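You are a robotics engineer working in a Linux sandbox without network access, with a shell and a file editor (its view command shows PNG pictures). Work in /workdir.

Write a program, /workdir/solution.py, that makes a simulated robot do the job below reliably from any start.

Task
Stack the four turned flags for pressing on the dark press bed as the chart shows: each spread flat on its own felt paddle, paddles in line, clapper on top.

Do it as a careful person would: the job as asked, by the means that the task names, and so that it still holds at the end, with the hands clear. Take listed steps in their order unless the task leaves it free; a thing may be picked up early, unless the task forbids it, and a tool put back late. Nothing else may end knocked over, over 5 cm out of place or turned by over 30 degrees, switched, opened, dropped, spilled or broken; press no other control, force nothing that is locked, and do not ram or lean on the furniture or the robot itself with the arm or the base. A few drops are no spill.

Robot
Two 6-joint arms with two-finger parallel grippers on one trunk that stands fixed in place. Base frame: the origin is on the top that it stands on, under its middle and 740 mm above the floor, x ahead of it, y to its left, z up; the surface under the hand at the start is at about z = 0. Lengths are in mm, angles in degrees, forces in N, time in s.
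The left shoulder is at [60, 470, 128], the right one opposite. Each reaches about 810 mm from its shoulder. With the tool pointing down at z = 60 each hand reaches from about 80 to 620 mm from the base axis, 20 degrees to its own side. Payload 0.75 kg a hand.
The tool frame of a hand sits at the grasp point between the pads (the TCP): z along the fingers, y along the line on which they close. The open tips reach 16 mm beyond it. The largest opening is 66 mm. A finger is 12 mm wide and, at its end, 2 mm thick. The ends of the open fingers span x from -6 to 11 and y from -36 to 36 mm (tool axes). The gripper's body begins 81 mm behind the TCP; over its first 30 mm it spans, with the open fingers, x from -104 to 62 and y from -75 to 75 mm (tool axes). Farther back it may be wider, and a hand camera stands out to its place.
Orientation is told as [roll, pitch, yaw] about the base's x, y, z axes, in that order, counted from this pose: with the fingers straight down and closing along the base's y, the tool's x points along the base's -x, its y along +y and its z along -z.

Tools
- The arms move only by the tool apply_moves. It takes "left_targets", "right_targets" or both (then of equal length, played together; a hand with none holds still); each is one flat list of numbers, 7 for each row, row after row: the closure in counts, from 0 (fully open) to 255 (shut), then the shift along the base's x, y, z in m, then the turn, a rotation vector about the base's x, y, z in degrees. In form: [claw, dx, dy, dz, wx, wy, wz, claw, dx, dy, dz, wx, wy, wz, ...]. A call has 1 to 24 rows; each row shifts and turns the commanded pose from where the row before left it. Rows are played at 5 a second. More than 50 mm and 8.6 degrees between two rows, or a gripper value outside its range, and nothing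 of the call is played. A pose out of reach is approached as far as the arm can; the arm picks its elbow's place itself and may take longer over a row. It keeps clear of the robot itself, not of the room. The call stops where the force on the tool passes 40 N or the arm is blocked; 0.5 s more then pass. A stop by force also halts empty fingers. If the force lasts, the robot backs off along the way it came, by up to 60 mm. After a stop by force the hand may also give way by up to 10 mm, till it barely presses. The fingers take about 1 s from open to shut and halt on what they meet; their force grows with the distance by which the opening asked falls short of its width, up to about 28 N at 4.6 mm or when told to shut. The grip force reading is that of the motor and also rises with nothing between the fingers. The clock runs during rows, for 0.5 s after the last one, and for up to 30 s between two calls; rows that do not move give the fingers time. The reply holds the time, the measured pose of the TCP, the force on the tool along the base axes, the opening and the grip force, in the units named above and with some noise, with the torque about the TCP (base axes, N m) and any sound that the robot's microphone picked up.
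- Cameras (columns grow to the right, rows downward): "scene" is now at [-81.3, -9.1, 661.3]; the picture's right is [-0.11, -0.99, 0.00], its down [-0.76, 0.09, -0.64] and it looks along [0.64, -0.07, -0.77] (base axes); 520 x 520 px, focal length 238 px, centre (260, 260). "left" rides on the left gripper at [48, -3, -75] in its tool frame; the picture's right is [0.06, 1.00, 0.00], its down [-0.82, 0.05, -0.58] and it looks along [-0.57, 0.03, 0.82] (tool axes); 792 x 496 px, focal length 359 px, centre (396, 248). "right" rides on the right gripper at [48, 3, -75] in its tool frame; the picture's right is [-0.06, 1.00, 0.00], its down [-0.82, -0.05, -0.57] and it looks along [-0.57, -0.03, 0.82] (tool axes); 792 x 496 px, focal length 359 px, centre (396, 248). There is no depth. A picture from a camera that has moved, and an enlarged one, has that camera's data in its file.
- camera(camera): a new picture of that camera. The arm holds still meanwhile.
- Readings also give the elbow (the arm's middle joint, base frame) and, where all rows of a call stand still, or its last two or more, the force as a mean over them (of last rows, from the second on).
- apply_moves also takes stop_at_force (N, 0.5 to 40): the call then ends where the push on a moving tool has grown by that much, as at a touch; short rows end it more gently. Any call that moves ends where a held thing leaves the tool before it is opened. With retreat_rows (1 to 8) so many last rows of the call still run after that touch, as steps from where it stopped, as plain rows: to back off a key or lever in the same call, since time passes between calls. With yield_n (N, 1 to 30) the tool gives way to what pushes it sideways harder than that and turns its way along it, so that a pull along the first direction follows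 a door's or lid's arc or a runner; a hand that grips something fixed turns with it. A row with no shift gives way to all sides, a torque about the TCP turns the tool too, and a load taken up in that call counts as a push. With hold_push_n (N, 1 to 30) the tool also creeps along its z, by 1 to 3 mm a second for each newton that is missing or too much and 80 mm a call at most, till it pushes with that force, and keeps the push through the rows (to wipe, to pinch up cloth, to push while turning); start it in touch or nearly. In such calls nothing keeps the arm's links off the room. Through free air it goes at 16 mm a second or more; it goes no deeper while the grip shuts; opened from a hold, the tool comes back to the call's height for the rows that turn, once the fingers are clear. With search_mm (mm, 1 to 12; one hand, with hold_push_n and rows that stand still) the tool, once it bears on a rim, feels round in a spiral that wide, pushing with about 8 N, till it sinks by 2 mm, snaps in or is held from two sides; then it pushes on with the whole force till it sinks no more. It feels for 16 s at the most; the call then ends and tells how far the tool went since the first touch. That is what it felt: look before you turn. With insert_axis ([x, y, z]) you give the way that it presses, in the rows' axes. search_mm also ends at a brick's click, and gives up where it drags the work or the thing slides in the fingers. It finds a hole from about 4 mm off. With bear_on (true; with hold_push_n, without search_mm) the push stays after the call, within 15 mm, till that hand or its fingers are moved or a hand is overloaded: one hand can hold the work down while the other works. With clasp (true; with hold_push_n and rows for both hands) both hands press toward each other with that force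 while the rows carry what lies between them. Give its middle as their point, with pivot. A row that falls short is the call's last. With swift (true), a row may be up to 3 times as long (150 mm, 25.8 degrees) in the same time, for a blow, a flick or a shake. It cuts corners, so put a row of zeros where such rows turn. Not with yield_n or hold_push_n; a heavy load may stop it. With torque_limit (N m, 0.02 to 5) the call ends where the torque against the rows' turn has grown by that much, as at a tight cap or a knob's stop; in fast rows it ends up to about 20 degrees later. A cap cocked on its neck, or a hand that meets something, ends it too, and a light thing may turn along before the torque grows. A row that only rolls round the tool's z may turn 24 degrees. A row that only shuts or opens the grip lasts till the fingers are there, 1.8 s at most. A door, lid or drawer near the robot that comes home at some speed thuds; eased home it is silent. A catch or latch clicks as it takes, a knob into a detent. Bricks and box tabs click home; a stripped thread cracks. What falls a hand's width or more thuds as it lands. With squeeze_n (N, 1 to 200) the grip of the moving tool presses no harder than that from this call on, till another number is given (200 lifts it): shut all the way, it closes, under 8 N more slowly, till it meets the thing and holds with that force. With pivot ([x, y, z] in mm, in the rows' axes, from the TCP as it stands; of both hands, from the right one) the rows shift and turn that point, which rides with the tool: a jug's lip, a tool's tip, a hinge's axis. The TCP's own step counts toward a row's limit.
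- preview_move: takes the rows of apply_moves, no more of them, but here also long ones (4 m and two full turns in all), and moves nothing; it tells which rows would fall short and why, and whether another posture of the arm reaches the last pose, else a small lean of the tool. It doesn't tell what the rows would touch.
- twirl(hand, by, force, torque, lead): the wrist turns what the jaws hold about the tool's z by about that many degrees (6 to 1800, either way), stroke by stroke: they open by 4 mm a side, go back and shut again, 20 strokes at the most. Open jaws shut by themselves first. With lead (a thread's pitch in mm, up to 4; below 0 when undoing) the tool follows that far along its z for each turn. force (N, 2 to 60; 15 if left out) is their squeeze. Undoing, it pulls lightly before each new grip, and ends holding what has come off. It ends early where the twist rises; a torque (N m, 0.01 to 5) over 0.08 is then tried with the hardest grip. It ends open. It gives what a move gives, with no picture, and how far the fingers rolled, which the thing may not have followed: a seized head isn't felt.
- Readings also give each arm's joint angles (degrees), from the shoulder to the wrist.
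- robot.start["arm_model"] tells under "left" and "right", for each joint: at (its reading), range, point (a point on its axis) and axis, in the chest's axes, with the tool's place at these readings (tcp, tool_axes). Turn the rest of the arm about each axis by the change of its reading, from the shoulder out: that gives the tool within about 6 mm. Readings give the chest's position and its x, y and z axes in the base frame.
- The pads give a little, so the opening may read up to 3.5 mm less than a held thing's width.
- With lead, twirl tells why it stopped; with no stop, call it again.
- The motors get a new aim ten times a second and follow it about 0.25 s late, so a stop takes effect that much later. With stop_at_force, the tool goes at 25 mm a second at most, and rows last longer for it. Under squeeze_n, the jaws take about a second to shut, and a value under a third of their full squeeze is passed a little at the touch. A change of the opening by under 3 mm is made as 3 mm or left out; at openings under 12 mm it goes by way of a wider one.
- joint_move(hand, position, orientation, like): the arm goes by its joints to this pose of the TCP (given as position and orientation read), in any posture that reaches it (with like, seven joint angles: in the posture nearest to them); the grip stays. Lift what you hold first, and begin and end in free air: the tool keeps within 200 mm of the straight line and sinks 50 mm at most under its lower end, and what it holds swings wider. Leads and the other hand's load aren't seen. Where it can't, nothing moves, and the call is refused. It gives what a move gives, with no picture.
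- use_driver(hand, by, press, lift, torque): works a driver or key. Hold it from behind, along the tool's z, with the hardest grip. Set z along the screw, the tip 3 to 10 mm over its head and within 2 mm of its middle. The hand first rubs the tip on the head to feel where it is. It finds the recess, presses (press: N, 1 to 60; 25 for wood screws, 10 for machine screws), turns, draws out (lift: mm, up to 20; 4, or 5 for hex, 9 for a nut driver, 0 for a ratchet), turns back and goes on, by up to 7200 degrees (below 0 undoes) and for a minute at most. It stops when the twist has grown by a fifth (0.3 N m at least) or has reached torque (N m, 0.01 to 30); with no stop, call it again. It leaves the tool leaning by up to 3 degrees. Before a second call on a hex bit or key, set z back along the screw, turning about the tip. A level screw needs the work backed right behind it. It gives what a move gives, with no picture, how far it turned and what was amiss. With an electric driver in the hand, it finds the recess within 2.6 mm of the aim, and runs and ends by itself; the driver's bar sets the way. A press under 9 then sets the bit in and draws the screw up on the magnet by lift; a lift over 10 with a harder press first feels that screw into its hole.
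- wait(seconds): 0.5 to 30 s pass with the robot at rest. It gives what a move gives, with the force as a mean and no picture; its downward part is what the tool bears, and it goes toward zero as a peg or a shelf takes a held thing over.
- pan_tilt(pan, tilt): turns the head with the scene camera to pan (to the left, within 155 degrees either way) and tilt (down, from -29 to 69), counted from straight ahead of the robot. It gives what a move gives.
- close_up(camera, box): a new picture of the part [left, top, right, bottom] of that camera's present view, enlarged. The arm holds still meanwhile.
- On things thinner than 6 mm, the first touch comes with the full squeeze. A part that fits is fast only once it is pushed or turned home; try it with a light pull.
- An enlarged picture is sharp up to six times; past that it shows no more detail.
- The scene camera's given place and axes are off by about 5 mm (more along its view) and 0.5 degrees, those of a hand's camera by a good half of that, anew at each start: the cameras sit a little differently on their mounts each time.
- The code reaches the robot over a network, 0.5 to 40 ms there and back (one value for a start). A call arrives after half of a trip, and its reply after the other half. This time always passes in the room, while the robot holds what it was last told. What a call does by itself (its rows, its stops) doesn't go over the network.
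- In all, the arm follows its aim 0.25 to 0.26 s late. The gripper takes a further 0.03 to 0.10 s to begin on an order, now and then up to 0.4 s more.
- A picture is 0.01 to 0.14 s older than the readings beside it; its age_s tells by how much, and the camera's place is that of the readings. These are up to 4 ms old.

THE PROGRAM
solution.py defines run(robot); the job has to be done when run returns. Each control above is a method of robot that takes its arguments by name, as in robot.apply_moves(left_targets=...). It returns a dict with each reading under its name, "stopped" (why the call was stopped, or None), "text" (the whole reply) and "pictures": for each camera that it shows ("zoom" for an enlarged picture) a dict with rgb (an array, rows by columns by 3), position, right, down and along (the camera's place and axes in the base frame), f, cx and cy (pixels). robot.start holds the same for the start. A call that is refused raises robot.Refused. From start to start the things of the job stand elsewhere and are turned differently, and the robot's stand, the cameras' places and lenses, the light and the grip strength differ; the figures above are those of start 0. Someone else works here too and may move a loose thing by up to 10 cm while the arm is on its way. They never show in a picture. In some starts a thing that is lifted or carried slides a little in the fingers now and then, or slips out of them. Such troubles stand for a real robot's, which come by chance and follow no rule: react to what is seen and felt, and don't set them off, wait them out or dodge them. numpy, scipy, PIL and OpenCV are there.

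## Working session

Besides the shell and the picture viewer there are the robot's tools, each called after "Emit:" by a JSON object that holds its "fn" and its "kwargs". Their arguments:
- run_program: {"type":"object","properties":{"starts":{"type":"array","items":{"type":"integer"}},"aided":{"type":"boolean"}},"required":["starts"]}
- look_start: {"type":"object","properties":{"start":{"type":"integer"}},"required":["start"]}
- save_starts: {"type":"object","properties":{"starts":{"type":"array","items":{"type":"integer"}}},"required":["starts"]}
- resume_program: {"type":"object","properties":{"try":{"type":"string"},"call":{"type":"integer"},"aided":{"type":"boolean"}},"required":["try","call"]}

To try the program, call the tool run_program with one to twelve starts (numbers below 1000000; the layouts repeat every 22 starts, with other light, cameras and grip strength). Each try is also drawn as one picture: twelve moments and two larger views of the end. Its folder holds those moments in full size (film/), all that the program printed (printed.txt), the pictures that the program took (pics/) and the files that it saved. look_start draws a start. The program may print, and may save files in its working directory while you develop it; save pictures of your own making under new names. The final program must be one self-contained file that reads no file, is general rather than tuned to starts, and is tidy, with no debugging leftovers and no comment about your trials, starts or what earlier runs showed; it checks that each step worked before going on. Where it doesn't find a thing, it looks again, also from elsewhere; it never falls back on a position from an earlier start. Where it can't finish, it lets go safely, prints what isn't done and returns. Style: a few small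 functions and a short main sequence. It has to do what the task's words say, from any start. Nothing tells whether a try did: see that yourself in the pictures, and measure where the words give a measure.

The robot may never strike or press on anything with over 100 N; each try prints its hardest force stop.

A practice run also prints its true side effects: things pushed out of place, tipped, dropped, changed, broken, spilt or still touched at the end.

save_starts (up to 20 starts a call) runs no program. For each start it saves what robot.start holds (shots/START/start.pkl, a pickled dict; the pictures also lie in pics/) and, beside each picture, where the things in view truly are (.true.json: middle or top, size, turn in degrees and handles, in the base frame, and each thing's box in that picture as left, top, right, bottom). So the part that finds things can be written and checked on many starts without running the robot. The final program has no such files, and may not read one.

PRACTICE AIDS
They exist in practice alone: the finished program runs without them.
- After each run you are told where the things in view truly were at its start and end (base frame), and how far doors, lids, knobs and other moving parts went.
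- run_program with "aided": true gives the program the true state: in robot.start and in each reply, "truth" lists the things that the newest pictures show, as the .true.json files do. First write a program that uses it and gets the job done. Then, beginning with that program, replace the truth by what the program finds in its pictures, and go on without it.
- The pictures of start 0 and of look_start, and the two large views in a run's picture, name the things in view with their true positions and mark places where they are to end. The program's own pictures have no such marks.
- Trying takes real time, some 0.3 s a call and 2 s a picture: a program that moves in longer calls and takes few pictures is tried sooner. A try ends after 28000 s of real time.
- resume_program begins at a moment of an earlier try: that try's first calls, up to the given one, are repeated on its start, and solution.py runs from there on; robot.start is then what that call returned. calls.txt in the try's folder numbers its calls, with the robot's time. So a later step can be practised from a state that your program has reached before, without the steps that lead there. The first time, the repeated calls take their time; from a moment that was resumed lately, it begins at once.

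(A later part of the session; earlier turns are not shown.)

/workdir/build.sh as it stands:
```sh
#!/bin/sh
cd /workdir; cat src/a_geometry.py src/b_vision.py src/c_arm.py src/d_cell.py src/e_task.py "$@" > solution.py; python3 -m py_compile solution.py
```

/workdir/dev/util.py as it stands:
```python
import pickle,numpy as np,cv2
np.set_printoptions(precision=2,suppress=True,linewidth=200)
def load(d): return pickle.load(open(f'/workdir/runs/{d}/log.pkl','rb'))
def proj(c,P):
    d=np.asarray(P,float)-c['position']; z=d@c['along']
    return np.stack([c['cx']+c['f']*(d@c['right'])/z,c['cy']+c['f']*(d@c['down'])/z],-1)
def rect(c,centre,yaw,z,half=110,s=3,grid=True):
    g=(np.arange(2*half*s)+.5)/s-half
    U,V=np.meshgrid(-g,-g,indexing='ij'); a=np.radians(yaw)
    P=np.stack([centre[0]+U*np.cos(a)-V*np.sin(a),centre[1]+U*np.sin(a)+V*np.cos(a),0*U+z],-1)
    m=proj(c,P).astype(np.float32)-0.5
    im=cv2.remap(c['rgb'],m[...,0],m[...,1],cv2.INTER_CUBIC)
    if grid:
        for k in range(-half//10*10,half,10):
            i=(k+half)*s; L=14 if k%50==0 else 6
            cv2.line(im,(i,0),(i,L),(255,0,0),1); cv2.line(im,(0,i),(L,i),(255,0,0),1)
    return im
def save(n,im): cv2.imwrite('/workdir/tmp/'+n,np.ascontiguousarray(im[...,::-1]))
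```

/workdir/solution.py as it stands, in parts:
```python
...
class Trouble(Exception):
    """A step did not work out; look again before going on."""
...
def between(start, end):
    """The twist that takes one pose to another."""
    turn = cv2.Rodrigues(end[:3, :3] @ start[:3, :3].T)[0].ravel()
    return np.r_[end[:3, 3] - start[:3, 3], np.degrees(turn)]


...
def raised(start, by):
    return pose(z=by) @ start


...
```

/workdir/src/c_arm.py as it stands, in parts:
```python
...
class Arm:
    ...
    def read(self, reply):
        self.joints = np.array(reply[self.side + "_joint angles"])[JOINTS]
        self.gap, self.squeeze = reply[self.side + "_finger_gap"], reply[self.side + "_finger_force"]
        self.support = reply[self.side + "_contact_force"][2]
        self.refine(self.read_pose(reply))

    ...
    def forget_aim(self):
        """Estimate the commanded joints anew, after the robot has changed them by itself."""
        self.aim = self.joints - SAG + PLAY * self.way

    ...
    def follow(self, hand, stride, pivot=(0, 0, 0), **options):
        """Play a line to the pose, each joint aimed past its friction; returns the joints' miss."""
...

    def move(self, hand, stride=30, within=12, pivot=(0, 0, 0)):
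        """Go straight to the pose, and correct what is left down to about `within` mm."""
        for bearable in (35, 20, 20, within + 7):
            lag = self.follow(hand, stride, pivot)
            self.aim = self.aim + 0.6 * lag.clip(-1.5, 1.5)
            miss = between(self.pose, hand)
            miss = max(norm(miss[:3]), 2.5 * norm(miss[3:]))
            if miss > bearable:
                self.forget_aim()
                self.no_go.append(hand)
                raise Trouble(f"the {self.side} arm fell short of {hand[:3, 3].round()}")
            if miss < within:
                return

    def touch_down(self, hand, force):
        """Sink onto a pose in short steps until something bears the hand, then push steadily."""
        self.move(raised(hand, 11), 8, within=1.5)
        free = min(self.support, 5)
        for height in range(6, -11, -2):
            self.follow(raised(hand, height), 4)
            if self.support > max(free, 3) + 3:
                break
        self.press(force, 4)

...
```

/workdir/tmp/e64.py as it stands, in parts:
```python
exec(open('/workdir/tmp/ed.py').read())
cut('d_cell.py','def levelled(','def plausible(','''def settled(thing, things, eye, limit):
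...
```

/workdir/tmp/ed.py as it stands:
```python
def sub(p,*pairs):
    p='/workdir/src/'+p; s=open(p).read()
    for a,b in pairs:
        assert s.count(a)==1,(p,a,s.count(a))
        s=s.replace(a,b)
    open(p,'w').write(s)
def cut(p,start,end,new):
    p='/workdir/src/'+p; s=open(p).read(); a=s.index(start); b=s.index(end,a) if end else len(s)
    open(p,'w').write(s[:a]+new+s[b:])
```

```bash
cd /workdir && cat runs/060_start10898/dev.txt | cut -c1-170 | sed -n 1,62p; cat > tmp/tr.py <<'E'
exec(open('/workdir/tmp/common.py').read())
L=load(sys.argv[1]); a,b=int(sys.argv[2]),int(sys.argv[3]); last=None
for i,(n,k,r) in enumerate(L):
    if a<=i<=b and r.get('pictures'):
        s=[(t['name'][5:9],np.round(t['centre']).astype(int).tolist(),t.get('yaw'),t.get('tilt')) for t in r.get('truth',[]) if ('paddle' in t['name'] or 'flag' in t['name']) and t['centre'][2]>float(sys.argv[4])]
        if s!=last: print(i,*['%s %s %s t%s'%x for x in s]); last=s
E
python3 tmp/tr.py 060_start10898 0 120 62
```

```text
4 t400 survey stack 6 boa(335 69 0|-1 t0.0) bed(317 -219 12|-11 t0.0) pad(327 -220 36|-11 t0.0) dee(346 -223 47|-9 t0.0) pad(325 -220 49|-11 t0.0) hol(346 -227 60|-10 t0.
4 t400 move_rigid right paddle (275 -56 24|-141 t10.9) grip (-81 -0 19|180 t12.0) to (325 -221 75|-10 t0.0)
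5 t410     move r (323 2 120|41 t11.5) n1 [ 3.3  1.4 -9.2 -1.3  1.4 -0.1] F [ -4. -13.  -3.]
6 t411     move r (323 2 109|41 t11.5) n1 [ 3.2 -0.7 -9.3 -1.2  0.7 -0.1] F [-0.  2.  3.]
7 t411   look r [-11.8   0.4  -3.    2.1   1.1  -4.5] 206/242 paddle 67/68 (275 -58 25|-141 t10.2) err[-7 1 1|-0] T10 
8 t412     move r (333 -3 87|40 t9.6) n1 [3.6 2.2 0.6 0.2 0.  0.1] F [ -5. -10.  -1.]
9 t413     move r (333 -3 60|40 t9.6) n1 [ 1.7 -1.   1.7  0.3 -0.1 -0.2] F [1. 2. 3.]
10 t413   look r [ 0.6 -0.6 -0.   0.4  0.2 -0.1] 145/177 paddle 62/62 (275 -57 25|-141 t10.3) err[-6 1 1|-0] T10 
12 t415     move r (338 -3 34|40 t9.1) n1 [-0.3  1.3  0.3 -0.3  0.1  0. ] F [0. 2. 4.]
13 t416   hold gap 29.2
14 t418     move r (339 -6 109|40 t9.1) n1 [-1.2  0.8 10.2  0.9 -0.2 -0.2] F [ 0.  1. -6.]
15 t418   look r [-1.4 -0.4  0.3  0.  -0.  -0. ] 108/136 paddle 32/32 (277 -59 96|-142 t11.8) err[-6 0 3|-1] T11 
15 t418   grip change [ 0.4 -0.  -0.7  0.2  1.   0.5] gap 29.2
17 t425     move r (246 -206 119|170 t13.0) n2 [-0.9 -1.  -7.1  0.2 -0.7  0.4] F [ 7.  6. -2.]
18 t425   look r [ 0.4 -2.2  0.1  0.1 -0.  -0. ] 56/66 paddle 32/32 (326 -222 109|-11 t0.9) err[-8 -1 1|1] T2 
18 t425   grip change [-0.1  0.  -0.   0.  -0.2  0. ] gap 29.2
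20 t427     move r (246 -206 105|170 t12.8) n2 [-0.5  0.9 -0.8  0.1 -0.2 -0.1] F [2. 1. 3.]
21 t427   look r [-0.2 -1.9  0.7  0.1  0.  -0.1] 61/71 paddle 32/32 (326 -223 90|-10 t0.1) err[-8 0 1|2] T1 
21 t427   grip change [ 0. -0.  0.  0.  0. -0.] gap 29.2
22 t428     move r (246 -206 100|170 t12.8) n1 [-0.4  0.  -0.9  0.  -0.1  0.1] F [1. 0. 3.]
23 t428       step (246 -206 95|170 t12.8) [ 0.3 -0.6 -0.8] Fz 2.7
24 t429       step (246 -206 93|170 t12.8) [ 0.2 -0.4 -0. ] Fz 3.4
25 t430       step (246 -206 91|170 t12.8) [-0.  -0.2 -1.5] Fz 1.6
26 t431       step (246 -206 89|170 t12.8) [ 0.2 -0.2 -2.2] Fz 12.0
27 t432     press (246 -206 91|170 t12.8) gap 29.2 F [0.2, 0.0, -1.0]
29 t434     move r (258 -210 150|170 t13.1) n1 [ 2.  -1.  -6.5 -0.1  0.4 -0.4] F [ 1.  0. -4.]
31 t435   look r [-0.2  0.4 -0.4  0.5 -0.3 -0.6] 152/162 paddle 52/55 (327 -210 73|-3 t3.2) err[-10 0 -2|-1] T0 
31 t435   seated False [ 0.1 10.   2.5  2.3  2.2  7.5]
31 t435   seated False [ 0.1 10.   2.5  2.3  2.2  7.5]
31 t435 move_rigid right paddle (327 -211 78|-3 t3.2) grip (-82 0 19|0 t0.0) to (325 -221 75|-10 t0.0)
33 t443     move r (248 -211 174|-3 t3.2) n2 [ 0.5 -0.5 -3.5 -0.4  0.4 -0.1] F [-2. -2. -1.]
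34 t443   look r [-3.3 -0.4 -0.3 -0.5  0.1  0.1] 190/207 paddle 134/180 (332 -209 77|-2 t4.6) err[-5 1 2|-0] T0 
35 t445     move r (244 -206 117|-2 t4.6) n1 [ 0.5  2.3 -2.1  0.  -0.1  0.3] F [ 1. -1.  4.]
36 t445   look r [-1.2  0.2  0.5 -0.  -0.1 -0.1] 142/153 paddle 147/169 (329 -209 76|-2 t1.6) err[-8 2 1|0] T0 
38 t447     move r (249 -206 94|-2 t0.0) n1 [ 0.8 -0.3  0.3  0.1  0.3  0.1] F [-0.  1.  3.]
39 t448   hold gap 29.1
40 t449     move r (248 -206 121|-2 t0.1) n1 [-0.1  0.9  2.9  0.3 -0.  -0.1] F [ 1.  1. -6.]
41 t449   look r [ 1.1  0.2  0.1 -0.   0.1 -0.1] 125/138 paddle 25/25 (329 -209 101|-2 t0.9) err[-8 2 0|0] T0 
41 t449   grip change [2.  0.  0.6 0.  1.1 0.1] gap 29.1
42 t450     move r (246 -206 121|-10 t1.1) n1 [-0.1 -1.7 -1.5 -0.2 -0.  -0.5] F [ 2.  1. -5.]
43 t450   look r [ 0.1  0.3  0.   0.   0.  -0.1] 123/134 paddle 25/25 (326 -218 104|-10 t0.3) err[-7 2 0|0] T1 
43 t450   grip change [-0.  0.  0. -0. -0.  0.] gap 29.1
45 t452     move r (243 -204 107|-12 t1.1) n2 [-0.1  0.3  0.6  0.2 -0.1  0.1] F [ 0. -0.  3.]
46 t452   look r [ 0.1  0.4  0.   0.   0.  -0.1] 124/140 paddle 25/25 (323 -221 88|-12 t0.2) err[-7 2 0|0] T1 
46 t452   grip change [ 0. -0. -0. -0.  0. -0.] gap 29.1
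47 t453     move r (243 -204 102|-12 t1.1) n1 [ 0.3  0.5 -0.2 -0.   0.2  0. ] F [0. 1. 3.]
48 t454       step (243 -204 97|-12 t1.1) [ 0.9 -0.1  0.9] Fz 3.6
49 t454       step (243 -204 95|-12 t1.1) [ 0.4 -0.9  0.1] Fz -2.3
50 t455       step (243 -204 93|-12 t1.1) [ 0.6 -0.9 -0.3] Fz 4.3
51 t456       step (243 -204 91|-12 t1.1) [ 0.2 -0.8 -1.6] Fz 9.0
52 t457     press (243 -203 93|-12 t1.0) gap 29.1 F [-1.5, 0.0, 4.1]
54 t460     move r (244 -204 153|-12 t1.1) n1 [-0.7 -0.  -2.9 -0.4 -0.2  0.1] F [-0.  1. -5.]
56 t461   look r [ 0.6  0.6 -0.5  0.   0.1 -0. ] 198/214 paddle 146/175 (323 -220 75|-12 t0.2) err[-7 2 -0|0] T0 
56 t461   seated True [-0.1  0.8  0.   0.   0.   0. ]
56 t461 DONE paddle 7
56 t461 move_flag right forest (248 -517 -0|-17 t0.1) grip (10 0 16|90 t0.0) to (335 -223 86|-12 t0.0)
57 t465     move r (257 -520 133|73 t0.1) n1 [-1.4  0.1 -1.8  0.1  0.2  0. ] F [-5.  2. -2.]
58 t466     move r (257 -520 91|73 t0.1) n1 [ 2.1 -0.1 -2.8  0.2  0.2 -0.2] F [-0.  1.  4.]
59 t466   look r [ 2.5 -0.8  2.9  0.2 -0.1 -0.1] 239/257 forest 64/68 (248 -517 -0|-17 t0.0) err[-4 2 0|-0] T 1.0
60 t467     move r (257 -520 41|73 t0.0) n1 [-1.6  0.1 -1.5 -0.1  0.3 -0.3] F [1. 0. 4.]
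61 t467   look r [-1.2 -0.8  0.4 -0.  -0.  -0.1] 119/138 forest 57/61 (249 -517 -0|-17 t0.0) err[-3 3 0|-0] T 1.0
63 t469     move r (258 -520 27|73 t0.0) n1 [-0.3  0.5  1.1 -0.1  0.   0.2] F [-0. -0.  4.]
2 padd [316, -219, 69] -101.0 t0 d st [360, -226, 78] None tNone
15 padd [316, -219, 69] -101.0 t0 padd [297, -48, 100] 129.0 t11 d st [360, -226, 78] None tNone
18 padd [316, -219, 69] -101.0 t0 padd [317, -218, 115] -102.0 t2 d st [360, -226, 78] None tNone
21 padd [316, -219, 69] -101.0 t0 padd [317, -220, 96] -102.0 t1 d st [360, -226, 78] None tNone
31 padd [322, -226, 69] -102.0 t0 padd [319, -210, 82] -92.0 t0 d st [376, -231, 75] None tNone
41 padd [322, -226, 69] -102.0 t0 padd [319, -211, 108] -92.0 t0 d st [376, -231, 76] None tNone
43 padd [322, -226, 69] -102.0 t0 padd [315, -217, 111] -100.0 t1 d st [376, -231, 76] None tNone
46 padd [322, -226, 69] -102.0 t0 padd [312, -219, 95] -102.0 t1 d st [376, -231, 76] None tNone
56 padd [323, -226, 69] -102.0 t0 padd [312, -218, 82] -102.0 t0 d st [375, -231, 75] None tNone
70 padd [323, -226, 69] -102.0 t0 padd [312, -218, 82] -102.0 t0 d st [375, -231, 75] None tNone d fo [262, -522, 165] None tNone
72 padd [323, -226, 69] -102.0 t0 padd [312, -218, 82] -102.0 t0 d st [375, -231, 75] None tNone d fo [289, -212, 162] None tNone
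78 padd [323, -226, 69] -102.0 t0 padd [312, -218, 82] -102.0 t0 d st [375, -231, 75] None tNone d fo [355, -226, 90] None tNone
108 padd [323, -226, 69] -102.0 t0 padd [312, -218, 82] -102.0 t0 d st [375, -231, 75] None tNone d fo [355, -226, 88] None tNone
115 padd [323, -226, 69] -102.0 t0 padd [312, -218, 82] -102.0 t0
```

```bash
cd /workdir; for d in runs/05[679]_*; do echo "$(basename $d) $(grep END $d/dev.txt | sed 's/.*END//; s/deer.*//')"; done; grep -n "ROOMY" src/b_vision.py -A2
```

```text
056_start1003  p[ 0  0 13  0] p[ 0  0 26  1] p[-1  0 39  1] c[   2    0   53 -178] 
056_start6105  p[ 1  4 13  1] p[-1  3 26  0] p[ 1  4 39  1] c[ 6  5 53  1] 
056_start8152  p[ 0 -1 13  0] p[ 1  0 26  0] p[ 0  0 39  1] c[ 0  0 53  1] 
056_start9001  p[ 2 -1 13  0] p[-3 -1 26  1] p[-3  0 39  1] c[-4  0 53  1] 
056_start9102  p[ 1  0 13 -1] p[ 0 -1 26 -1] p[ 0 -2 39 -1] c[ -1   1  53 179] 
056_start9203  p[ 0  1 13  0] p[ 0  4 26  3] p[-1  3 40  3] c[-5  3 53  4] 
056_start9304  p[ 0 -1 13  0] p[ 0  0 26  0] p[ 0  1 39  1] c[ -3   3  53 180] 
056_start9405  p[ 1  1 13  0] p[ 0  2 26  1] p[-1  3 39  0] c[ 1  5 53  1] 
057_start10010  p[-1  0 14  0] p[-3  0 27  0] p[-7  1 40  1] c[  -9    3   54 -179] 
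057_start10121  p[ 1  1 13  0] p[ 0  3 26  0] p[ 0  4 39  0] c[-2  4 53  0] 
057_start10232  p[ 1 -2 13  0] p[-1 -2 26  0] p[-2 -1 39  0] c[  1   2  53 180] 
057_start10343  p[ 0  1 13  1] p[-1  2 26  1] p[-2  3 39  1] c[-5  4 53  2] 
057_start10454  p[-1 -1 13  0] p[ 0 -1 26  0] p[ 0 -2 39  0] c[-1 -2 53 -1] 
057_start10565  p[-1  0 13 -1] p[-2  1 26  0] p[-3  1 39  0] c[ -3   0  53 180] 
057_start10676  p[-1  1 13  0] p[-2  2 26  0] p[-2  3 39 -1] c[  1   8  53 179] 
057_start10787  p[ 2  0 13  0] p[ 3  2 26  1] p[ 3  6 39  3] c[ 3  5 53  4] 
057_start10898  c[ 322  324    0 -167] p[598 275  24  93] p[597 275  37  93] p[598 275  50  93] 
057_start11009  p[ 0 -1 13  0] p[-2  0 26  0] p[-4  1 39  1] c[-11   6  53   1] 
057_start11120  p[-1  1 13  1] p[-3  1 26  1] p[-5  2 39  1] c[  -6    5   53 -179] 
057_start11231  p[ 1 -1 13  0] p[ 1  0 26  0] p[ 1  1 39  1] c[-2  4 53  0] 
059_start10010  p[ 0  0 14 -1] p[-2 -1 27 -1] p[-3 -1 40 -1] c[ -7   1  54 179] 
059_start10232  p[-3  2 13  0] p[-3  3 26  0] p[-5  5 39  0] c[  -1    7   53 -179] 
059_start10898  p[-95 166  12 130] p[-259  111   24 -100] p[-259  111   37 -100] p[-258  111   50 -100] 
059_start12001  p[ 1  0 13 -1] p[ 0  1 26  0] p[-1  0 39 -1] c[ 3 -1 53  0] 
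059_start12112  p[-2 -2 13  0] p[-2 -2 26  0] p[-3 -1 39  0] c[-3  0 53  1] 
059_start12223  p[ 0 -1 13  0] p[ 0 -2 26  0] p[ 0 -1 39  1] c[   1   -2   53 -179] 
059_start12334  p[ 1 -1 13 -1] p[-1  1 26  0] p[-3  0 39  0] c[ -3   0  53 180] 
059_start12445  p[-2 -1 13  1] p[-1  0 26  1] p[-2  0 40  2] c[-5  4 53  2] 
059_start12556  p[-1 -2 13  0] p[-2 -2 26  0] p[-5 -2 39  1] c[  -8   -3   53 -179] 
059_start12667  p[ 1  4 13  2] p[ 1  4 26  1] p[ 1  4 39  2] c[ 0  5 53  2] 
60:ROOMY_PADDLE = Shape(FELT_EDGES, [(-77, 77, 59, 13, "felt"), (-113, -67, 24, 13, "wood")], [])
61-
62-KNOWN = spread(1.5, 1.5, 0.5, 0.3, 0.3, 0.8)
```

```bash
cd /workdir && grep -n "" runs/059_start12667/dev.txt | awk -F: '{split($2,a," "); if (a[1]>=54 && a[1]<=72) print $2}' | cut -c1-170; python3 - <<'E'
exec(open('/workdir/tmp/common.py').read())
L=load('059_start12667')
for i in (62,63,64,65):
    n,k,r=L[i]; print(i,n,{a:(np.round(b,3).tolist() if 'targets' in a and len(b)<15 else len(b) if 'targets' in a else b) for a,b in k.items()},r.get('left_position'),r.get('left_contact_force'),r.get('left_joint angles'),r.get('left_elbow'))
E
```

```text
54 t84     move r (340 -450 290|0 t0.0) n1 [-0.1  1.1 -2.9  0.2  0.5 -0.2] F [ 1.  1. -4.]
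55 t88     move l (201 148 106|-4 t0.0) n1 [-1.4 -0.3 -2.3  0.4  0.2 -0.2] F [-2.  7. -0.]
56 t88   look l [-10.    0.7   9.9  -2.3   1.    2.3] 302/345 paddle 162/180 (284 143 11|-4 t0.2) err[2 5 -1|0] T0 
57 t89     move l (202 148 56|-4 t0.0) n1 [ 0.1  1.2 -1.6  0.3  0.  -0. ] F [ 1. -1.  3.]
58 t89   look l [-0.2  0.4 -0.5 -0.   0.   0.1] 169/196 paddle 146/167 (284 143 12|-4 t0.2) err[2 6 -0|0] T0 
63 t94     move l (202 149 31|-4 t0.0) n4 [-0.   1.7 -4.8  0.7  0.4 -0.1] F [-3. -0. 37.]
64 t95 !! stopped in row 1 (left hand)
64 t95   xx move_rigid the left arm was stopped
64 t95   xx add_layer the left arm was stopped
66 t97     move l (202 148 96|-4 t1.0) n1 [ 0.7 -2.  -3.2 -0.9 -0.7 -0. ] F [-1. -0. -5.]
68 t101     move l (340 450 290|0 t0.0) n1 [ 1.4 -1.5 -2.8 -0.5  0.6  0. ] F [-7.  0. -6.]
71 t101 survey stack 2 boa(322 105 -0|-4 t0.0) bed(339 -218 12|14 t0.0) pad(348 -216 36|14 t0.0) dee(358 -215 47|19 t0.0) pad(291 273 12|-3 t0.0) pad(275 147 12|-4 t0.0) 
71 t101 move_rigid left paddle (275 147 12|-4 t0.0) grip (-82 0 19|0 t0.0) to (282 0 12|0 t0.0)
72 t114     move l (193 152 106|-4 t0.0) n1 [-0.5 -0.8 -1.3  0.  -0.1 -0.5] F [-2.  7.  0.]
62 apply_moves {'left_targets': [46.0, -0.0, 0.001, -0.003, 0.26, 0.001, -0.095]} [211.0, 146.6, 25.9] [-2.5, -0.4, 31.1] [65.8, 12.4, 0.0, 115.1, -1.8, 53.7, 60.5] [110.1, 358.0, 408.1]
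63 apply_moves {'left_targets': [46.0, -0.0, 0.001, -0.003, 0.404, 0.107, -0.052]} [211.0, 146.4, 26.0] [-3.3, -0.3, 37.4] [66.0, 12.3, 0.0, 115.1, -2.1, 53.6, 60.8] [110.1, 358.0, 408.1]
64 apply_moves {'left_targets': [255.0, 0.0, 0.0, 0.0, 0.0, 0.0, 0.0], 'squeeze_n': 200} [211.4, 142.7, 26.9] [1.1, -1.7, 1.2] [65.9, 12.2, 0.0, 115.2, -1.6, 52.4, 60.4] [110.1, 359.0, 409.0]
65 apply_moves {'left_targets': [139.0, 0.0, 0.0, 0.0, 0.0, 0.0, 0.0], 'squeeze_n': 200} [211.9, 146.7, 26.6] [1.5, -1.7, 0.2] [65.9, 12.2, 0.0, 115.2, -2.4, 53.4, 60.8] [110.1, 359.0, 409.0]
```

```bash
cd /workdir && python3 - <<'E'
import glob,re,numpy as np
Z=[]
for f in sorted(glob.glob('runs/05[2-9]*/dev.txt')):
    for l in open(f):
        if '  move ' in l and ' F [' in l:
            F=[float(x) for x in re.findall(r'-?\d+\.',l.split('F [')[1])]
            Z.append(F[2])
            if F[2]>11: print(f[5:-8],l.strip()[:130])
Z=np.array(Z); print(len(Z),np.percentile(Z,[50,90,99,99.9]))
E
python3 tmp/tr.py 059_start12667 55 71 0 | cut -c1-200
```

```text
053_start61 14 t33     move r (190 9 31|-4 t0.0) n1 [-1.3  0.3 -1.2 -0.2  0.2  0.1] F [ 0.  2. 12.]
053_start61 95 t127     move r (203 -1 31|-0 t0.0) n4 [ 0.2 -0.1 -2.4 -0.2  0.  -0. ] F [-0.  2. 19.]
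053_start61 161 t210     move l (208 269 31|-4 t0.0) n1 [ 0.1  0.7  0.1 -0.2 -0.1  0.2] F [-1.  1. 18.]
053_start61 267 t334     move r (200 -1 31|-0 t0.0) n4 [-1.1 -0.2 -3.2 -0.3  0.  -0. ] F [ 0. -6. 16.]
053_start62 183 t251     move r (203 -2 31|0 t0.0) n1 [ 1.2  0.1 -0.7 -0.1  0.  -0.1] F [ 2.  6. 13.]
053_start73 144 t198     move r (201 -1 31|0 t0.0) n1 [-0.2 -0.6  1.   0.1  0.2 -0.1] F [ 2.  4. 12.]
055_start5088 225 t295     move r (201 0 31|0 t0.0) n1 [ 0.5  0.4  0.5 -0.1 -0.3  0. ] F [ 1.  4. 12.]
055_start6105 311 t400     move l (402 197 64|179 t0.0) n4 [ 1.6  2.4 -6.   0.5  0.3 -0.1] F [-9. -0. 26.]
056_start6105 131 t168     move r (200 -1 31|-0 t0.0) n1 [-0.1 -0.3  1.   0.1 -0.3 -0. ] F [-0.  1. 12.]
059_start12112 75 t117     move r (203 75 31|-0 t0.0) n1 [ 0.5  0.   1.8  0.2  0.1 -0.2] F [ 3. 10. 12.]
059_start12556 73 t122     move r (211 88 31|0 t12.0) n1 [ 0.7  0.2 -0.2  0.3 -0.3 -0.3] F [ 0.  8. 14.]
059_start12667 63 t94     move l (202 149 31|-4 t0.0) n4 [-0.   1.7 -4.8  0.7  0.4 -0.1] F [-3. -0. 37.]
5316 [-1.     4.     6.    13.685]
56 padd [327, -225, 43] -76.0 t0 padd [264, 139, 19] -94.0 t0 padd [272, 268, 19] -94.0 t0 padd [282, 449, 19] 153.0 t0 d de [357, -219, 53] None tNone d ho [267, -396, 1] None tNone d st [395, -394, 
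69 padd [327, -225, 43] -76.0 t0 padd [256, 143, 19] -94.0 t0 padd [272, 268, 19] -94.0 t0 padd [282, 449, 19] 153.0 t0 d de [357, -219, 53] None tNone d ho [267, -396, 1] None tNone d st [395, -394, 
```

```bash
cd /workdir && cat > tmp/e65.py <<'E'
exec(open('/workdir/tmp/ed.py').read())
cut('c_arm.py','    def move(self','    def touch_down(','''    def move(self, hand, stride=30, within=12, pivot=(0, 0, 0)):
        """Go straight to the pose, and correct what is left down to about `within` mm, unless the hand touches down."""
        for bearable in (35, 20, 20, within + 7):
            lag = self.follow(hand, stride, pivot)
            self.aim = self.aim + 0.6 * lag.clip(-1.5, 1.5)
            miss, borne = between(self.pose, hand), self.support > 15
            miss = max(norm(miss[:3]), 2.5 * norm(miss[3:]))
            if miss > (within + 7 if borne else bearable):
                self.forget_aim()
                self.no_go.append(hand)
                raise Trouble(f"the {self.side} arm fell short of {hand[:3, 3].round()}")
            if borne:
                self.follow(raised(self.pose, 2), 4)
            if borne or miss < within:
                return

''')
E
python3 tmp/e65.py && ./build.sh && awk 'length>120{print FILENAME": "FNR": "length}' src/*.py; python3 -m pyflakes solution.py 2>/dev/null; python3 - <<'E'
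import ast,re
s=open('/workdir/solution.py').read(); t=ast.parse(s)
names=[n.name for n in ast.walk(t) if isinstance(n,(ast.FunctionDef,ast.ClassDef))]+[x.id for n in t.body if isinstance(n,ast.Assign) for x in ast.walk(n.targets[0]) if isinstance(x,ast.Name)]
print([n for n in names if len(re.findall(r'\b'+n+r'\b',s))<2], len(s.splitlines()))
E
mkdir -p src_bak_061 && cp src/* src_bak_061/; python3 -c "print([(n,n%22) for n in (13002,13113,13224,13335,13446,13557,13668,13779,13890,14001)])"
```

```text
['run'] 1435
[(13002, 0), (13113, 1), (13224, 2), (13335, 3), (13446, 4), (13557, 5), (13668, 6), (13779, 7), (13890, 8), (14001, 9)]
```

```bash
cd /workdir && cat > tmp/e66.py <<'E'
exec(open('/workdir/tmp/ed.py').read())
sub('c_arm.py',('''            if borne:
                self.follow(raised(self.pose, 2), 4)
''',''),('''            if miss > (within + 7 if borne''','''            if borne:
                self.follow(raised(self.pose, 2), 4)
            if miss > (within + 7 if borne'''))
E
python3 tmp/e66.py && ./build.sh && cp src/* src_bak_061/ && cp solution.py final_v2.py && grep -n "def move(self" -A17 solution.py
```

```text
578:    def move(self, hand, stride=30, within=12, pivot=(0, 0, 0)):
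579-        """Go straight to the pose, and correct what is left down to about `within` mm, unless the hand touches down."""
580-        for bearable in (35, 20, 20, within + 7):
581-            lag = self.follow(hand, stride, pivot)
582-            self.aim = self.aim + 0.6 * lag.clip(-1.5, 1.5)
583-            miss, borne = between(self.pose, hand), self.support > 15
584-            miss = max(norm(miss[:3]), 2.5 * norm(miss[3:]))
585-            if borne:
586-                self.follow(raised(self.pose, 2), 4)
587-            if miss > (within + 7 if borne else bearable):
588-                self.forget_aim()
589-                self.no_go.append(hand)
590-                raise Trouble(f"the {self.side} arm fell short of {hand[:3, 3].round()}")
591-            if borne or miss < within:
592-                return
593-
594-    def touch_down(self, hand, force):
595-        """Sink onto a pose in short steps until something bears the hand, then push steadily."""
```

Emit:
{"fn": "run_program", "kwargs": {"starts": [13002,13113,13224,13335,13446,13557,13668,13779,13890,14001]}}

```text
start 13002: the program ran to its end; ended at 390 s after 312 calls; force stops 0; side effects: none; picture: runs/061_start13002/film.png
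truly, at the start (base frame, mm): felt paddle middle [277.0, -47.0, 19.0], turned -91.0 degrees; felt paddle middle [278.0, 83.0, 19.0], turned -91.0 degrees; felt paddle middle [280.0, 213.0, 19.0], turned -91.0 degrees; felt paddle middle [266.0, 360.0, 19.0], turned -91.0 degrees; turned deer flag middle [394.0, -505.0, 1.0], its own corners [[420.0, -543.0, 1.0], [420.0, -467.0, 1.0], [320.0, -505.0, 1.0], [320.0, -505.0, 1.0]], 100% lying open; turned holly flag middle [267.0, -396.0, 1.0], its own corners [[291.0, -435.0, 1.0], [295.0, -360.0, 1.0], [194.0, -393.0, 0.0], [194.0, -393.0, 0.0]], 100% lying open; turned star flag middle [395.0, -394.0, 1.0], its own corners [[422.0, -432.0, 1.0], [421.0, -356.0, 1.0], [322.0, -394.0, 0.0], [322.0, -394.0, 0.0]], 100% lying open; turned forest flag middle [259.0, -521.0, 1.0], its own corners [[272.0, -564.0, 1.0], [296.0, -493.0, 1.0], [189.0, -499.0, 0.0], [189.0, -499.0, 0.0]], 100% lying open; wooden clapper middle [429.0, -49.0, 40.0], turned -172.0 degrees; dark press bed middle [319.0, -324.0, 22.0], turned 22.0 degrees
truly, at the end (base frame, mm): felt paddle middle [307.0, -290.0, 41.0], turned -78.0 degrees; felt paddle middle [308.0, -291.0, 55.0], turned -79.0 degrees; felt paddle middle [308.0, -291.0, 68.0], turned -79.0 degrees; felt paddle middle [308.0, -291.0, 81.0], turned -79.0 degrees; wooden clapper middle [327.0, -287.0, 116.0], turned 101.0 degrees; dark press bed middle [315.0, -285.0, 23.0], turned 13.0 degrees
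The stack is complete.

start 13113: the program ran to its end; ended at 482 s after 390 calls; force stops 0; side effects: none; picture: runs/061_start13113/film.png
truly, at the start (base frame, mm): felt paddle middle [231.0, -19.0, 19.0], turned 116.0 degrees; felt paddle middle [291.0, 142.0, 19.0], turned -90.0 degrees; felt paddle middle [291.0, 272.0, 19.0], turned -90.0 degrees; felt paddle middle [265.0, 456.0, 19.0], turned -76.0 degrees; turned deer flag middle [394.0, -455.0, 1.0], its own corners [[420.0, -493.0, 1.0], [420.0, -417.0, 1.0], [320.0, -455.0, 1.0], [320.0, -455.0, 1.0]], 100% lying open; turned holly flag middle [267.0, -346.0, 1.0], its own corners [[291.0, -385.0, 1.0], [294.0, -310.0, 1.0], [193.0, -343.0, 0.0], [193.0, -343.0, 0.0]], 100% lying open; turned star flag middle [395.0, -344.0, 1.0], its own corners [[422.0, -382.0, 1.0], [421.0, -306.0, 1.0], [322.0, -344.0, 0.0], [322.0, -344.0, 0.0]], 100% lying open; turned forest flag middle [259.0, -471.0, 1.0], its own corners [[272.0, -515.0, 1.0], [295.0, -443.0, 1.0], [189.0, -450.0, 0.0], [189.0, -450.0, 0.0]], 100% lying open; wooden clapper middle [456.0, 77.0, 40.0], turned 0.0 degrees; dark press bed middle [344.0, -260.0, 23.0], turned 159.0 degrees; blue project board middle [351.0, 107.0, 6.0], turned -90.0 degrees; pressing chart middle [625.0, 100.0, 133.0], turned -90.0 degrees
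truly, at the end (base frame, mm): felt paddle middle [340.0, -214.0, 42.0], turned -102.0 degrees; felt paddle middle [339.0, -214.0, 55.0], turned -102.0 degrees; felt paddle middle [340.0, -213.0, 68.0], turned -102.0 degrees; felt paddle middle [338.0, -212.0, 81.0], turned -102.0 degrees; turned forest flag middle [379.0, -221.0, 87.0], its own corners [[398.0, -263.0, 86.0], [412.0, -189.0, 88.0], [308.0, -208.0, 88.0], [308.0, -208.0, 88.0]], 100% lying open; wooden clapper middle [360.0, -216.0, 116.0], turned -101.0 degrees; dark press bed middle [347.0, -220.0, 23.0], turned 168.0 degrees
The stack is complete.

start 13224: the program ran to its end; ended at 431 s after 341 calls; force stops 0; side effects: none; picture: runs/061_start13224/film.png
truly, at the start (base frame, mm): felt paddle middle [210.0, -53.0, 19.0], turned 84.0 degrees; felt paddle middle [281.0, 72.0, 19.0], turned -91.0 degrees; felt paddle middle [258.0, 206.0, 19.0], turned -77.0 degrees; felt paddle middle [218.0, 374.0, 19.0], turned -81.0 degrees; turned deer flag middle [394.0, -505.0, 1.0], its own corners [[420.0, -543.0, 1.0], [420.0, -467.0, 1.0], [320.0, -505.0, 1.0], [320.0, -505.0, 1.0]], 100% lying open; turned holly flag middle [267.0, -396.0, 1.0], its own corners [[291.0, -435.0, 1.0], [294.0, -360.0, 1.0], [194.0, -393.0, 0.0], [194.0, -393.0, 0.0]], 100% lying open; turned star flag middle [395.0, -394.0, 1.0], its own corners [[422.0, -432.0, 1.0], [421.0, -356.0, 1.0], [322.0, -394.0, 0.0], [322.0, -394.0, 0.0]], 100% lying open; turned forest flag middle [259.0, -521.0, 1.0], its own corners [[272.0, -564.0, 1.0], [296.0, -493.0, 1.0], [189.0, -499.0, 0.0], [189.0, -499.0, 0.0]], 100% lying open; wooden clapper middle [445.0, 4.0, 40.0], turned -1.0 degrees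; dark press bed middle [326.0, -260.0, 24.0], turned 49.0 degrees
truly, at the end (base frame, mm): felt paddle middle [322.0, -259.0, 43.0], turned -132.0 degrees; felt paddle middle [319.0, -256.0, 56.0], turned -132.0 degrees; felt paddle middle [320.0, -256.0, 69.0], turned -132.0 degrees; felt paddle middle [321.0, -254.0, 82.0], turned -131.0 degrees; turned forest flag middle [355.0, -280.0, 88.0], its own corners [[349.0, -325.0, 88.0], [400.0, -270.0, 88.0], [300.0, -233.0, 88.0], [300.0, -233.0, 88.0]], 100% lying open; wooden clapper middle [334.0, -265.0, 117.0], turned 50.0 degrees; dark press bed middle [326.0, -260.0, 24.0], turned 49.0 degrees
Looking again: the left arm fell short of [174. 367.  51.]
Looking again: the left arm fell short of [170. 367.  51.]
The stack is complete.

start 13335: the program ran to its end; ended at 422 s after 334 calls; force stops 0; side effects: none; picture: runs/061_start13335/film.png
truly, at the start (base frame, mm): felt paddle middle [286.0, -41.0, 19.0], turned -91.0 degrees; felt paddle middle [287.0, 89.0, 19.0], turned -91.0 degrees; felt paddle middle [228.0, 219.0, 19.0], turned 83.0 degrees; felt paddle middle [247.0, 400.0, 19.0], turned 5.0 degrees; turned deer flag middle [394.0, -505.0, 1.0], its own corners [[420.0, -543.0, 1.0], [420.0, -467.0, 1.0], [320.0, -505.0, 1.0], [320.0, -505.0, 1.0]], 100% lying open; turned holly flag middle [267.0, -396.0, 1.0], its own corners [[291.0, -435.0, 1.0], [294.0, -360.0, 1.0], [194.0, -393.0, 0.0], [194.0, -393.0, 0.0]], 100% lying open; turned star flag middle [395.0, -394.0, 1.0], its own corners [[422.0, -432.0, 1.0], [421.0, -356.0, 1.0], [322.0, -394.0, 0.0], [322.0, -394.0, 0.0]], 100% lying open; turned forest flag middle [259.0, -521.0, 1.0],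 its own corners [[272.0, -564.0, 1.0], [296.0, -493.0, 1.0], [189.0, -499.0, 0.0], [189.0, -499.0, 0.0]], 100% lying open; wooden clapper middle [451.0, 117.0, 40.0], turned 83.0 degrees; dark press bed middle [315.0, -247.0, 24.0], turned 14.0 degrees
truly, at the end (base frame, mm): felt paddle middle [310.0, -249.0, 43.0], turned -76.0 degrees; felt paddle middle [308.0, -248.0, 56.0], turned -76.0 degrees; felt paddle middle [307.0, -247.0, 69.0], turned -76.0 degrees; felt paddle middle [304.0, -246.0, 82.0], turned -75.0 degrees; wooden clapper middle [321.0, -240.0, 120.0], turned -75.0 degrees; dark press bed middle [315.0, -247.0, 24.0], turned 14.0 degrees
The stack is complete.

start 13446: the program ran to its end; ended at 413 s after 321 calls; force stops 0; side effects: none; picture: runs/061_start13446/film.png
truly, at the start (base frame, mm): felt paddle middle [221.0, -75.0, 19.0], turned 87.0 degrees; felt paddle middle [291.0, 72.0, 19.0], turned -90.0 degrees; felt paddle middle [291.0, 202.0, 19.0], turned -90.0 degrees; felt paddle middle [291.0, 427.0, 17.0], turned -69.0 degrees; turned deer flag middle [394.0, -505.0, 1.0], its own corners [[420.0, -543.0, 1.0], [420.0, -467.0, 1.0], [320.0, -505.0, 1.0], [320.0, -505.0, 1.0]], 100% lying open; turned holly flag middle [267.0, -396.0, 1.0], its own corners [[291.0, -435.0, 1.0], [294.0, -360.0, 1.0], [193.0, -393.0, 0.0], [193.0, -393.0, 0.0]], 100% lying open; turned star flag middle [395.0, -394.0, 1.0], its own corners [[422.0, -432.0, 1.0], [420.0, -356.0, 1.0], [322.0, -394.0, 0.0], [322.0, -394.0, 0.0]], 100% lying open; turned forest flag middle [259.0, -521.0, 1.0], its own corners [[272.0, -565.0, 1.0], [295.0, -493.0, 1.0], [189.0, -500.0, 0.0], [189.0, -500.0, 0.0]], 100%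 lying open; wooden clapper middle [398.0, -98.0, 40.0], turned 16.0 degrees; dark press bed middle [393.0, -294.0, 24.0], turned 107.0 degrees
truly, at the end (base frame, mm): felt paddle middle [382.0, -265.0, 43.0], turned -73.0 degrees; felt paddle middle [382.0, -264.0, 56.0], turned -72.0 degrees; felt paddle middle [379.0, -267.0, 69.0], turned -73.0 degrees; felt paddle middle [378.0, -267.0, 82.0], turned -73.0 degrees; wooden clapper middle [397.0, -262.0, 117.0], turned -73.0 degrees; dark press bed middle [387.0, -265.0, 24.0], turned 107.0 degrees
The stack is complete.

start 13557: the program ran to its end; ended at 862 s after 659 calls; force stops 0; side effects: none; picture: runs/061_start13557/film.png
truly, at the start (base frame, mm): felt paddle middle [283.0, -87.0, 19.0], turned -111.0 degrees; felt paddle middle [286.0, 65.0, 19.0], turned -90.0 degrees; felt paddle middle [287.0, 195.0, 19.0], turned -90.0 degrees; felt paddle middle [287.0, 325.0, 19.0], turned -90.0 degrees; turned deer flag middle [394.0, -505.0, 1.0], its own corners [[420.0, -543.0, 1.0], [420.0, -467.0, 1.0], [320.0, -505.0, 1.0], [320.0, -505.0, 1.0]], 100% lying open; turned holly flag middle [267.0, -396.0, 1.0], its own corners [[291.0, -435.0, 1.0], [294.0, -360.0, 1.0], [193.0, -393.0, 0.0], [193.0, -393.0, 0.0]], 100% lying open; turned star flag middle [395.0, -394.0, 1.0], its own corners [[422.0, -432.0, 1.0], [420.0, -356.0, 1.0], [322.0, -394.0, 0.0], [322.0, -394.0, 0.0]], 100% lying open; turned forest flag middle [259.0, -521.0, 1.0], its own corners [[272.0, -565.0, 1.0], [295.0, -493.0, 1.0], [189.0, -500.0, 0.0], [189.0, -500.0, 0.0]], 100% lying open; wooden clapper middle [451.0, 56.0, 40.0], turned -101.0 degrees; dark press bed middle [311.0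, -313.0, 23.0], turned -87.0 degrees; blue project board middle [346.0, 29.0, 6.0], turned -90.0 degrees; pressing chart middle [625.0, 50.0, 133.0], turned -90.0 degrees
truly, at the end (base frame, mm): felt paddle middle [307.0, -287.0, 42.0], turned -90.0 degrees; felt paddle middle [307.0, -287.0, 55.0], turned -91.0 degrees; felt paddle middle [306.0, -289.0, 68.0], turned -90.0 degrees; felt paddle middle [305.0, -289.0, 81.0], turned -90.0 degrees; wooden clapper middle [323.0, -289.0, 116.0], turned 90.0 degrees; dark press bed middle [315.0, -284.0, 23.0], turned -90.0 degrees
Looking again: the stack is not as it was left
Looking again: the right arm was stopped: stopped in row 5 (right hand): the held thing left the tool; the commanded pose is now the measured one
Looking again: the forest is not where it was
Looking again: the forest is not where it was
The stack is complete.

start 13668: the program ran to its end; ended at 404 s after 318 calls; force stops 0; side effects: none; picture: runs/061_start13668/film.png
truly, at the start (base frame, mm): felt paddle middle [276.0, -53.0, 19.0], turned -90.0 degrees; felt paddle middle [277.0, 77.0, 19.0], turned -90.0 degrees; felt paddle middle [251.0, 212.0, 19.0], turned -99.0 degrees; felt paddle middle [283.0, 382.0, 19.0], turned -10.0 degrees; turned deer flag middle [394.0, -505.0, 1.0], its own corners [[420.0, -543.0, 1.0], [420.0, -467.0, 1.0], [320.0, -505.0, 1.0], [320.0, -505.0, 1.0]], 100% lying open; turned holly flag middle [267.0, -396.0, 1.0], its own corners [[291.0, -435.0, 1.0], [294.0, -360.0, 1.0], [194.0, -393.0, 0.0], [194.0, -393.0, 0.0]], 100% lying open; turned star flag middle [395.0, -394.0, 1.0], its own corners [[422.0, -432.0, 1.0], [421.0, -356.0, 1.0], [322.0, -394.0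, 0.0], [322.0, -394.0, 0.0]], 100% lying open; turned forest flag middle [259.0, -521.0, 1.0], its own corners [[272.0, -564.0, 1.0], [296.0, -493.0, 1.0], [189.0, -499.0, 0.0], [189.0, -499.0, 0.0]], 100% lying open; wooden clapper middle [441.0, 12.0, 40.0], turned 0.0 degrees; dark press bed middle [321.0, -282.0, 24.0], turned 159.0 degrees
truly, at the end (base frame, mm): felt paddle middle [326.0, -239.0, 43.0], turned -110.0 degrees; felt paddle middle [326.0, -238.0, 56.0], turned -110.0 degrees; felt paddle middle [326.0, -237.0, 69.0], turned -110.0 degrees; felt paddle middle [325.0, -235.0, 82.0], turned -110.0 degrees; wooden clapper middle [346.0, -240.0, 117.0], turned 70.0 degrees; dark press bed middle [333.0, -242.0, 24.0], turned 159.0 degrees
The stack is complete.

start 13779: the program ran to its end; ended at 475 s after 390 calls; force stops 0; side effects: none; picture: runs/061_start13779/film.png
truly, at the start (base frame, mm): felt paddle middle [232.0, -32.0, 19.0], turned 89.0 degrees; felt paddle middle [277.0, 102.0, 19.0], turned -89.0 degrees; felt paddle middle [206.0, 231.0, 19.0], turned 95.0 degrees; felt paddle middle [266.0, 418.0, 19.0], turned 96.0 degrees; turned deer flag middle [394.0, -505.0, 1.0], its own corners [[420.0, -543.0, 1.0], [420.0, -467.0, 1.0], [320.0, -505.0, 1.0], [320.0, -505.0, 1.0]], 100% lying open; turned holly flag middle [267.0, -396.0, 1.0], its own corners [[291.0, -435.0, 1.0], [294.0, -360.0, 1.0], [194.0, -393.0, 0.0], [194.0, -393.0, 0.0]], 100% lying open; turned star flag middle [395.0, -394.0, 1.0], its own corners [[422.0, -432.0, 1.0], [421.0, -356.0, 1.0], [322.0, -394.0, 0.0], [322.0, -394.0, 0.0]], 100% lying open; turned forest flag middle [259.0, -521.0, 1.0], its own corners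 [[272.0, -564.0, 1.0], [296.0, -493.0, 1.0], [189.0, -499.0, 0.0], [189.0, -499.0, 0.0]], 100% lying open; wooden clapper middle [440.0, 118.0, 40.0], turned 22.0 degrees; dark press bed middle [378.0, -262.0, 24.0], turned -162.0 degrees; blue project board middle [337.0, 68.0, 6.0], turned -89.0 degrees; pressing chart middle [625.0, 36.0, 133.0], turned -92.0 degrees
truly, at the end (base frame, mm): felt paddle middle [371.0, -263.0, 43.0], turned -71.0 degrees; felt paddle middle [372.0, -261.0, 56.0], turned -71.0 degrees; felt paddle middle [372.0, -262.0, 69.0], turned -71.0 degrees; felt paddle middle [372.0, -262.0, 84.0], turned -70.0 degrees; wooden clapper middle [385.0, -256.0, 119.0], turned -70.0 degrees; dark press bed middle [378.0, -262.0, 24.0], turned -162.0 degrees
The stack is complete.

start 13890: the program ran to its end; ended at 468 s after 341 calls; force stops 0; side effects: none; picture: runs/061_start13890/film.png
truly, at the start (base frame, mm): felt paddle middle [283.0, -28.0, 19.0], turned -91.0 degrees; felt paddle middle [285.0, 102.0, 19.0], turned -91.0 degrees; felt paddle middle [285.0, 256.0, 19.0], turned 100.0 degrees; felt paddle middle [217.0, 442.0, 19.0], turned 166.0 degrees; turned deer flag middle [394.0, -505.0, 1.0], its own corners [[420.0, -543.0, 1.0], [420.0, -467.0, 1.0], [320.0, -505.0, 1.0], [320.0, -505.0, 1.0]], 100% lying open; turned holly flag middle [267.0, -396.0, 1.0], its own corners [[291.0, -435.0, 1.0], [294.0, -360.0, 1.0], [193.0, -393.0, 0.0], [193.0, -393.0, 0.0]], 100% lying open; turned star flag middle [395.0, -394.0, 1.0], its own corners [[422.0, -432.0, 1.0], [420.0, -356.0, 1.0], [322.0, -394.0, 0.0], [322.0, -394.0, 0.0]], 100% lying open; turned forest flag middle [259.0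, -521.0, 1.0], its own corners [[272.0, -565.0, 1.0], [295.0, -493.0, 1.0], [189.0, -500.0, 0.0], [189.0, -500.0, 0.0]], 100% lying open; wooden clapper middle [449.0, 34.0, 40.0], turned -1.0 degrees; dark press bed middle [325.0, -221.0, 24.0], turned -11.0 degrees; blue project board middle [345.0, 66.0, 6.0], turned -91.0 degrees; pressing chart middle [625.0, 50.0, 133.0], turned -90.0 degrees
truly, at the end (base frame, mm): felt paddle middle [317.0, -221.0, 43.0], turned -101.0 degrees; felt paddle middle [317.0, -220.0, 56.0], turned -101.0 degrees; felt paddle middle [316.0, -219.0, 69.0], turned -102.0 degrees; felt paddle middle [317.0, -219.0, 82.0], turned -102.0 degrees; wooden clapper middle [334.0, -216.0, 116.0], turned 79.0 degrees; dark press bed middle [325.0, -221.0, 24.0], turned -11.0 degrees
Looking again: no hand can get at the paddle
The stack is complete.

start 14001: the program ran to its end; ended at 359 s after 299 calls; force stops 0; side effects: none; picture: runs/061_start14001/film.png
truly, at the start (base frame, mm): felt paddle middle [288.0, -34.0, 19.0], turned -90.0 degrees; felt paddle middle [287.0, 96.0, 19.0], turned -90.0 degrees; felt paddle middle [286.0, 226.0, 19.0], turned -90.0 degrees; felt paddle middle [277.0, 405.0, 19.0], turned -150.0 degrees; turned deer flag middle [394.0, -505.0, 1.0], its own corners [[420.0, -543.0, 1.0], [420.0, -467.0, 1.0], [320.0, -505.0, 1.0], [320.0, -505.0, 1.0]], 100% lying open; turned holly flag middle [267.0, -396.0, 1.0], its own corners [[291.0, -435.0, 1.0], [294.0, -360.0, 1.0], [193.0, -393.0, 0.0], [193.0, -393.0, 0.0]], 100% lying open; turned star flag middle [395.0, -394.0, 1.0], its own corners [[422.0, -432.0, 1.0], [420.0, -356.0, 1.0], [322.0, -394.0, 0.0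], [322.0, -394.0, 0.0]], 100% lying open; turned forest flag middle [259.0, -521.0, 1.0], its own corners [[272.0, -565.0, 1.0], [295.0, -493.0, 1.0], [189.0, -500.0, 0.0], [189.0, -500.0, 0.0]], 100% lying open; wooden clapper middle [452.0, 32.0, 40.0], turned 0.0 degrees; dark press bed middle [321.0, -222.0, 24.0], turned 11.0 degrees
truly, at the end (base frame, mm): felt paddle middle [314.0, -223.0, 43.0], turned -79.0 degrees; felt paddle middle [314.0, -223.0, 56.0], turned -79.0 degrees; felt paddle middle [313.0, -223.0, 69.0], turned -78.0 degrees; felt paddle middle [312.0, -222.0, 82.0], turned -78.0 degrees; wooden clapper middle [327.0, -216.0, 117.0], turned -78.0 degrees; dark press bed middle [321.0, -222.0, 24.0], turned 11.0 degrees
The stack is complete.
```

```bash
cd /workdir && cat tmp/pics.py; ls runs/061_start13335/pics | tail -24 | tr '\n' ' '; ls runs/061_start13335; ls runs/061_start13335/pics | wc -l
```

```text
# raw pictures of any run: pics.py run cols scale call...
import sys,glob,cv2,numpy as np
run,cols,sc=sys.argv[1],int(sys.argv[2]),float(sys.argv[3]); ims=[]
for c in sys.argv[4:]:
    im=cv2.imread(glob.glob(f'/workdir/runs/{run}/pics/{int(c):03d}_*.png')[0]); im=cv2.resize(im,(int(792*sc),int(496*sc)),interpolation=cv2.INTER_AREA); cv2.putText(im,c,(5,20),0,.7,(0,255,255),2); ims.append(im)
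ims+=[ims[0]*0]*(-len(ims)%cols)
cv2.imwrite('/workdir/tmp/a.png',np.vstack([np.hstack(ims[i:i+cols]) for i in range(0,len(ims),cols)]))
339_zoom.json 339_zoom.png 340_zoom.json 340_zoom.png 341_zoom.json 341_zoom.png 343_right.json 343_right.png 345_right.json 345_right.png 351_right.json 351_right.png 354_right.json 354_right.png 358_right.json 358_right.png 367_right.json 367_right.png 370_zoom.json 370_zoom.png 371_zoom.json 371_zoom.png 372_zoom.json 372_zoom.png calls.txt
film
film.png
pics
printed.txt
solution.py
178
```

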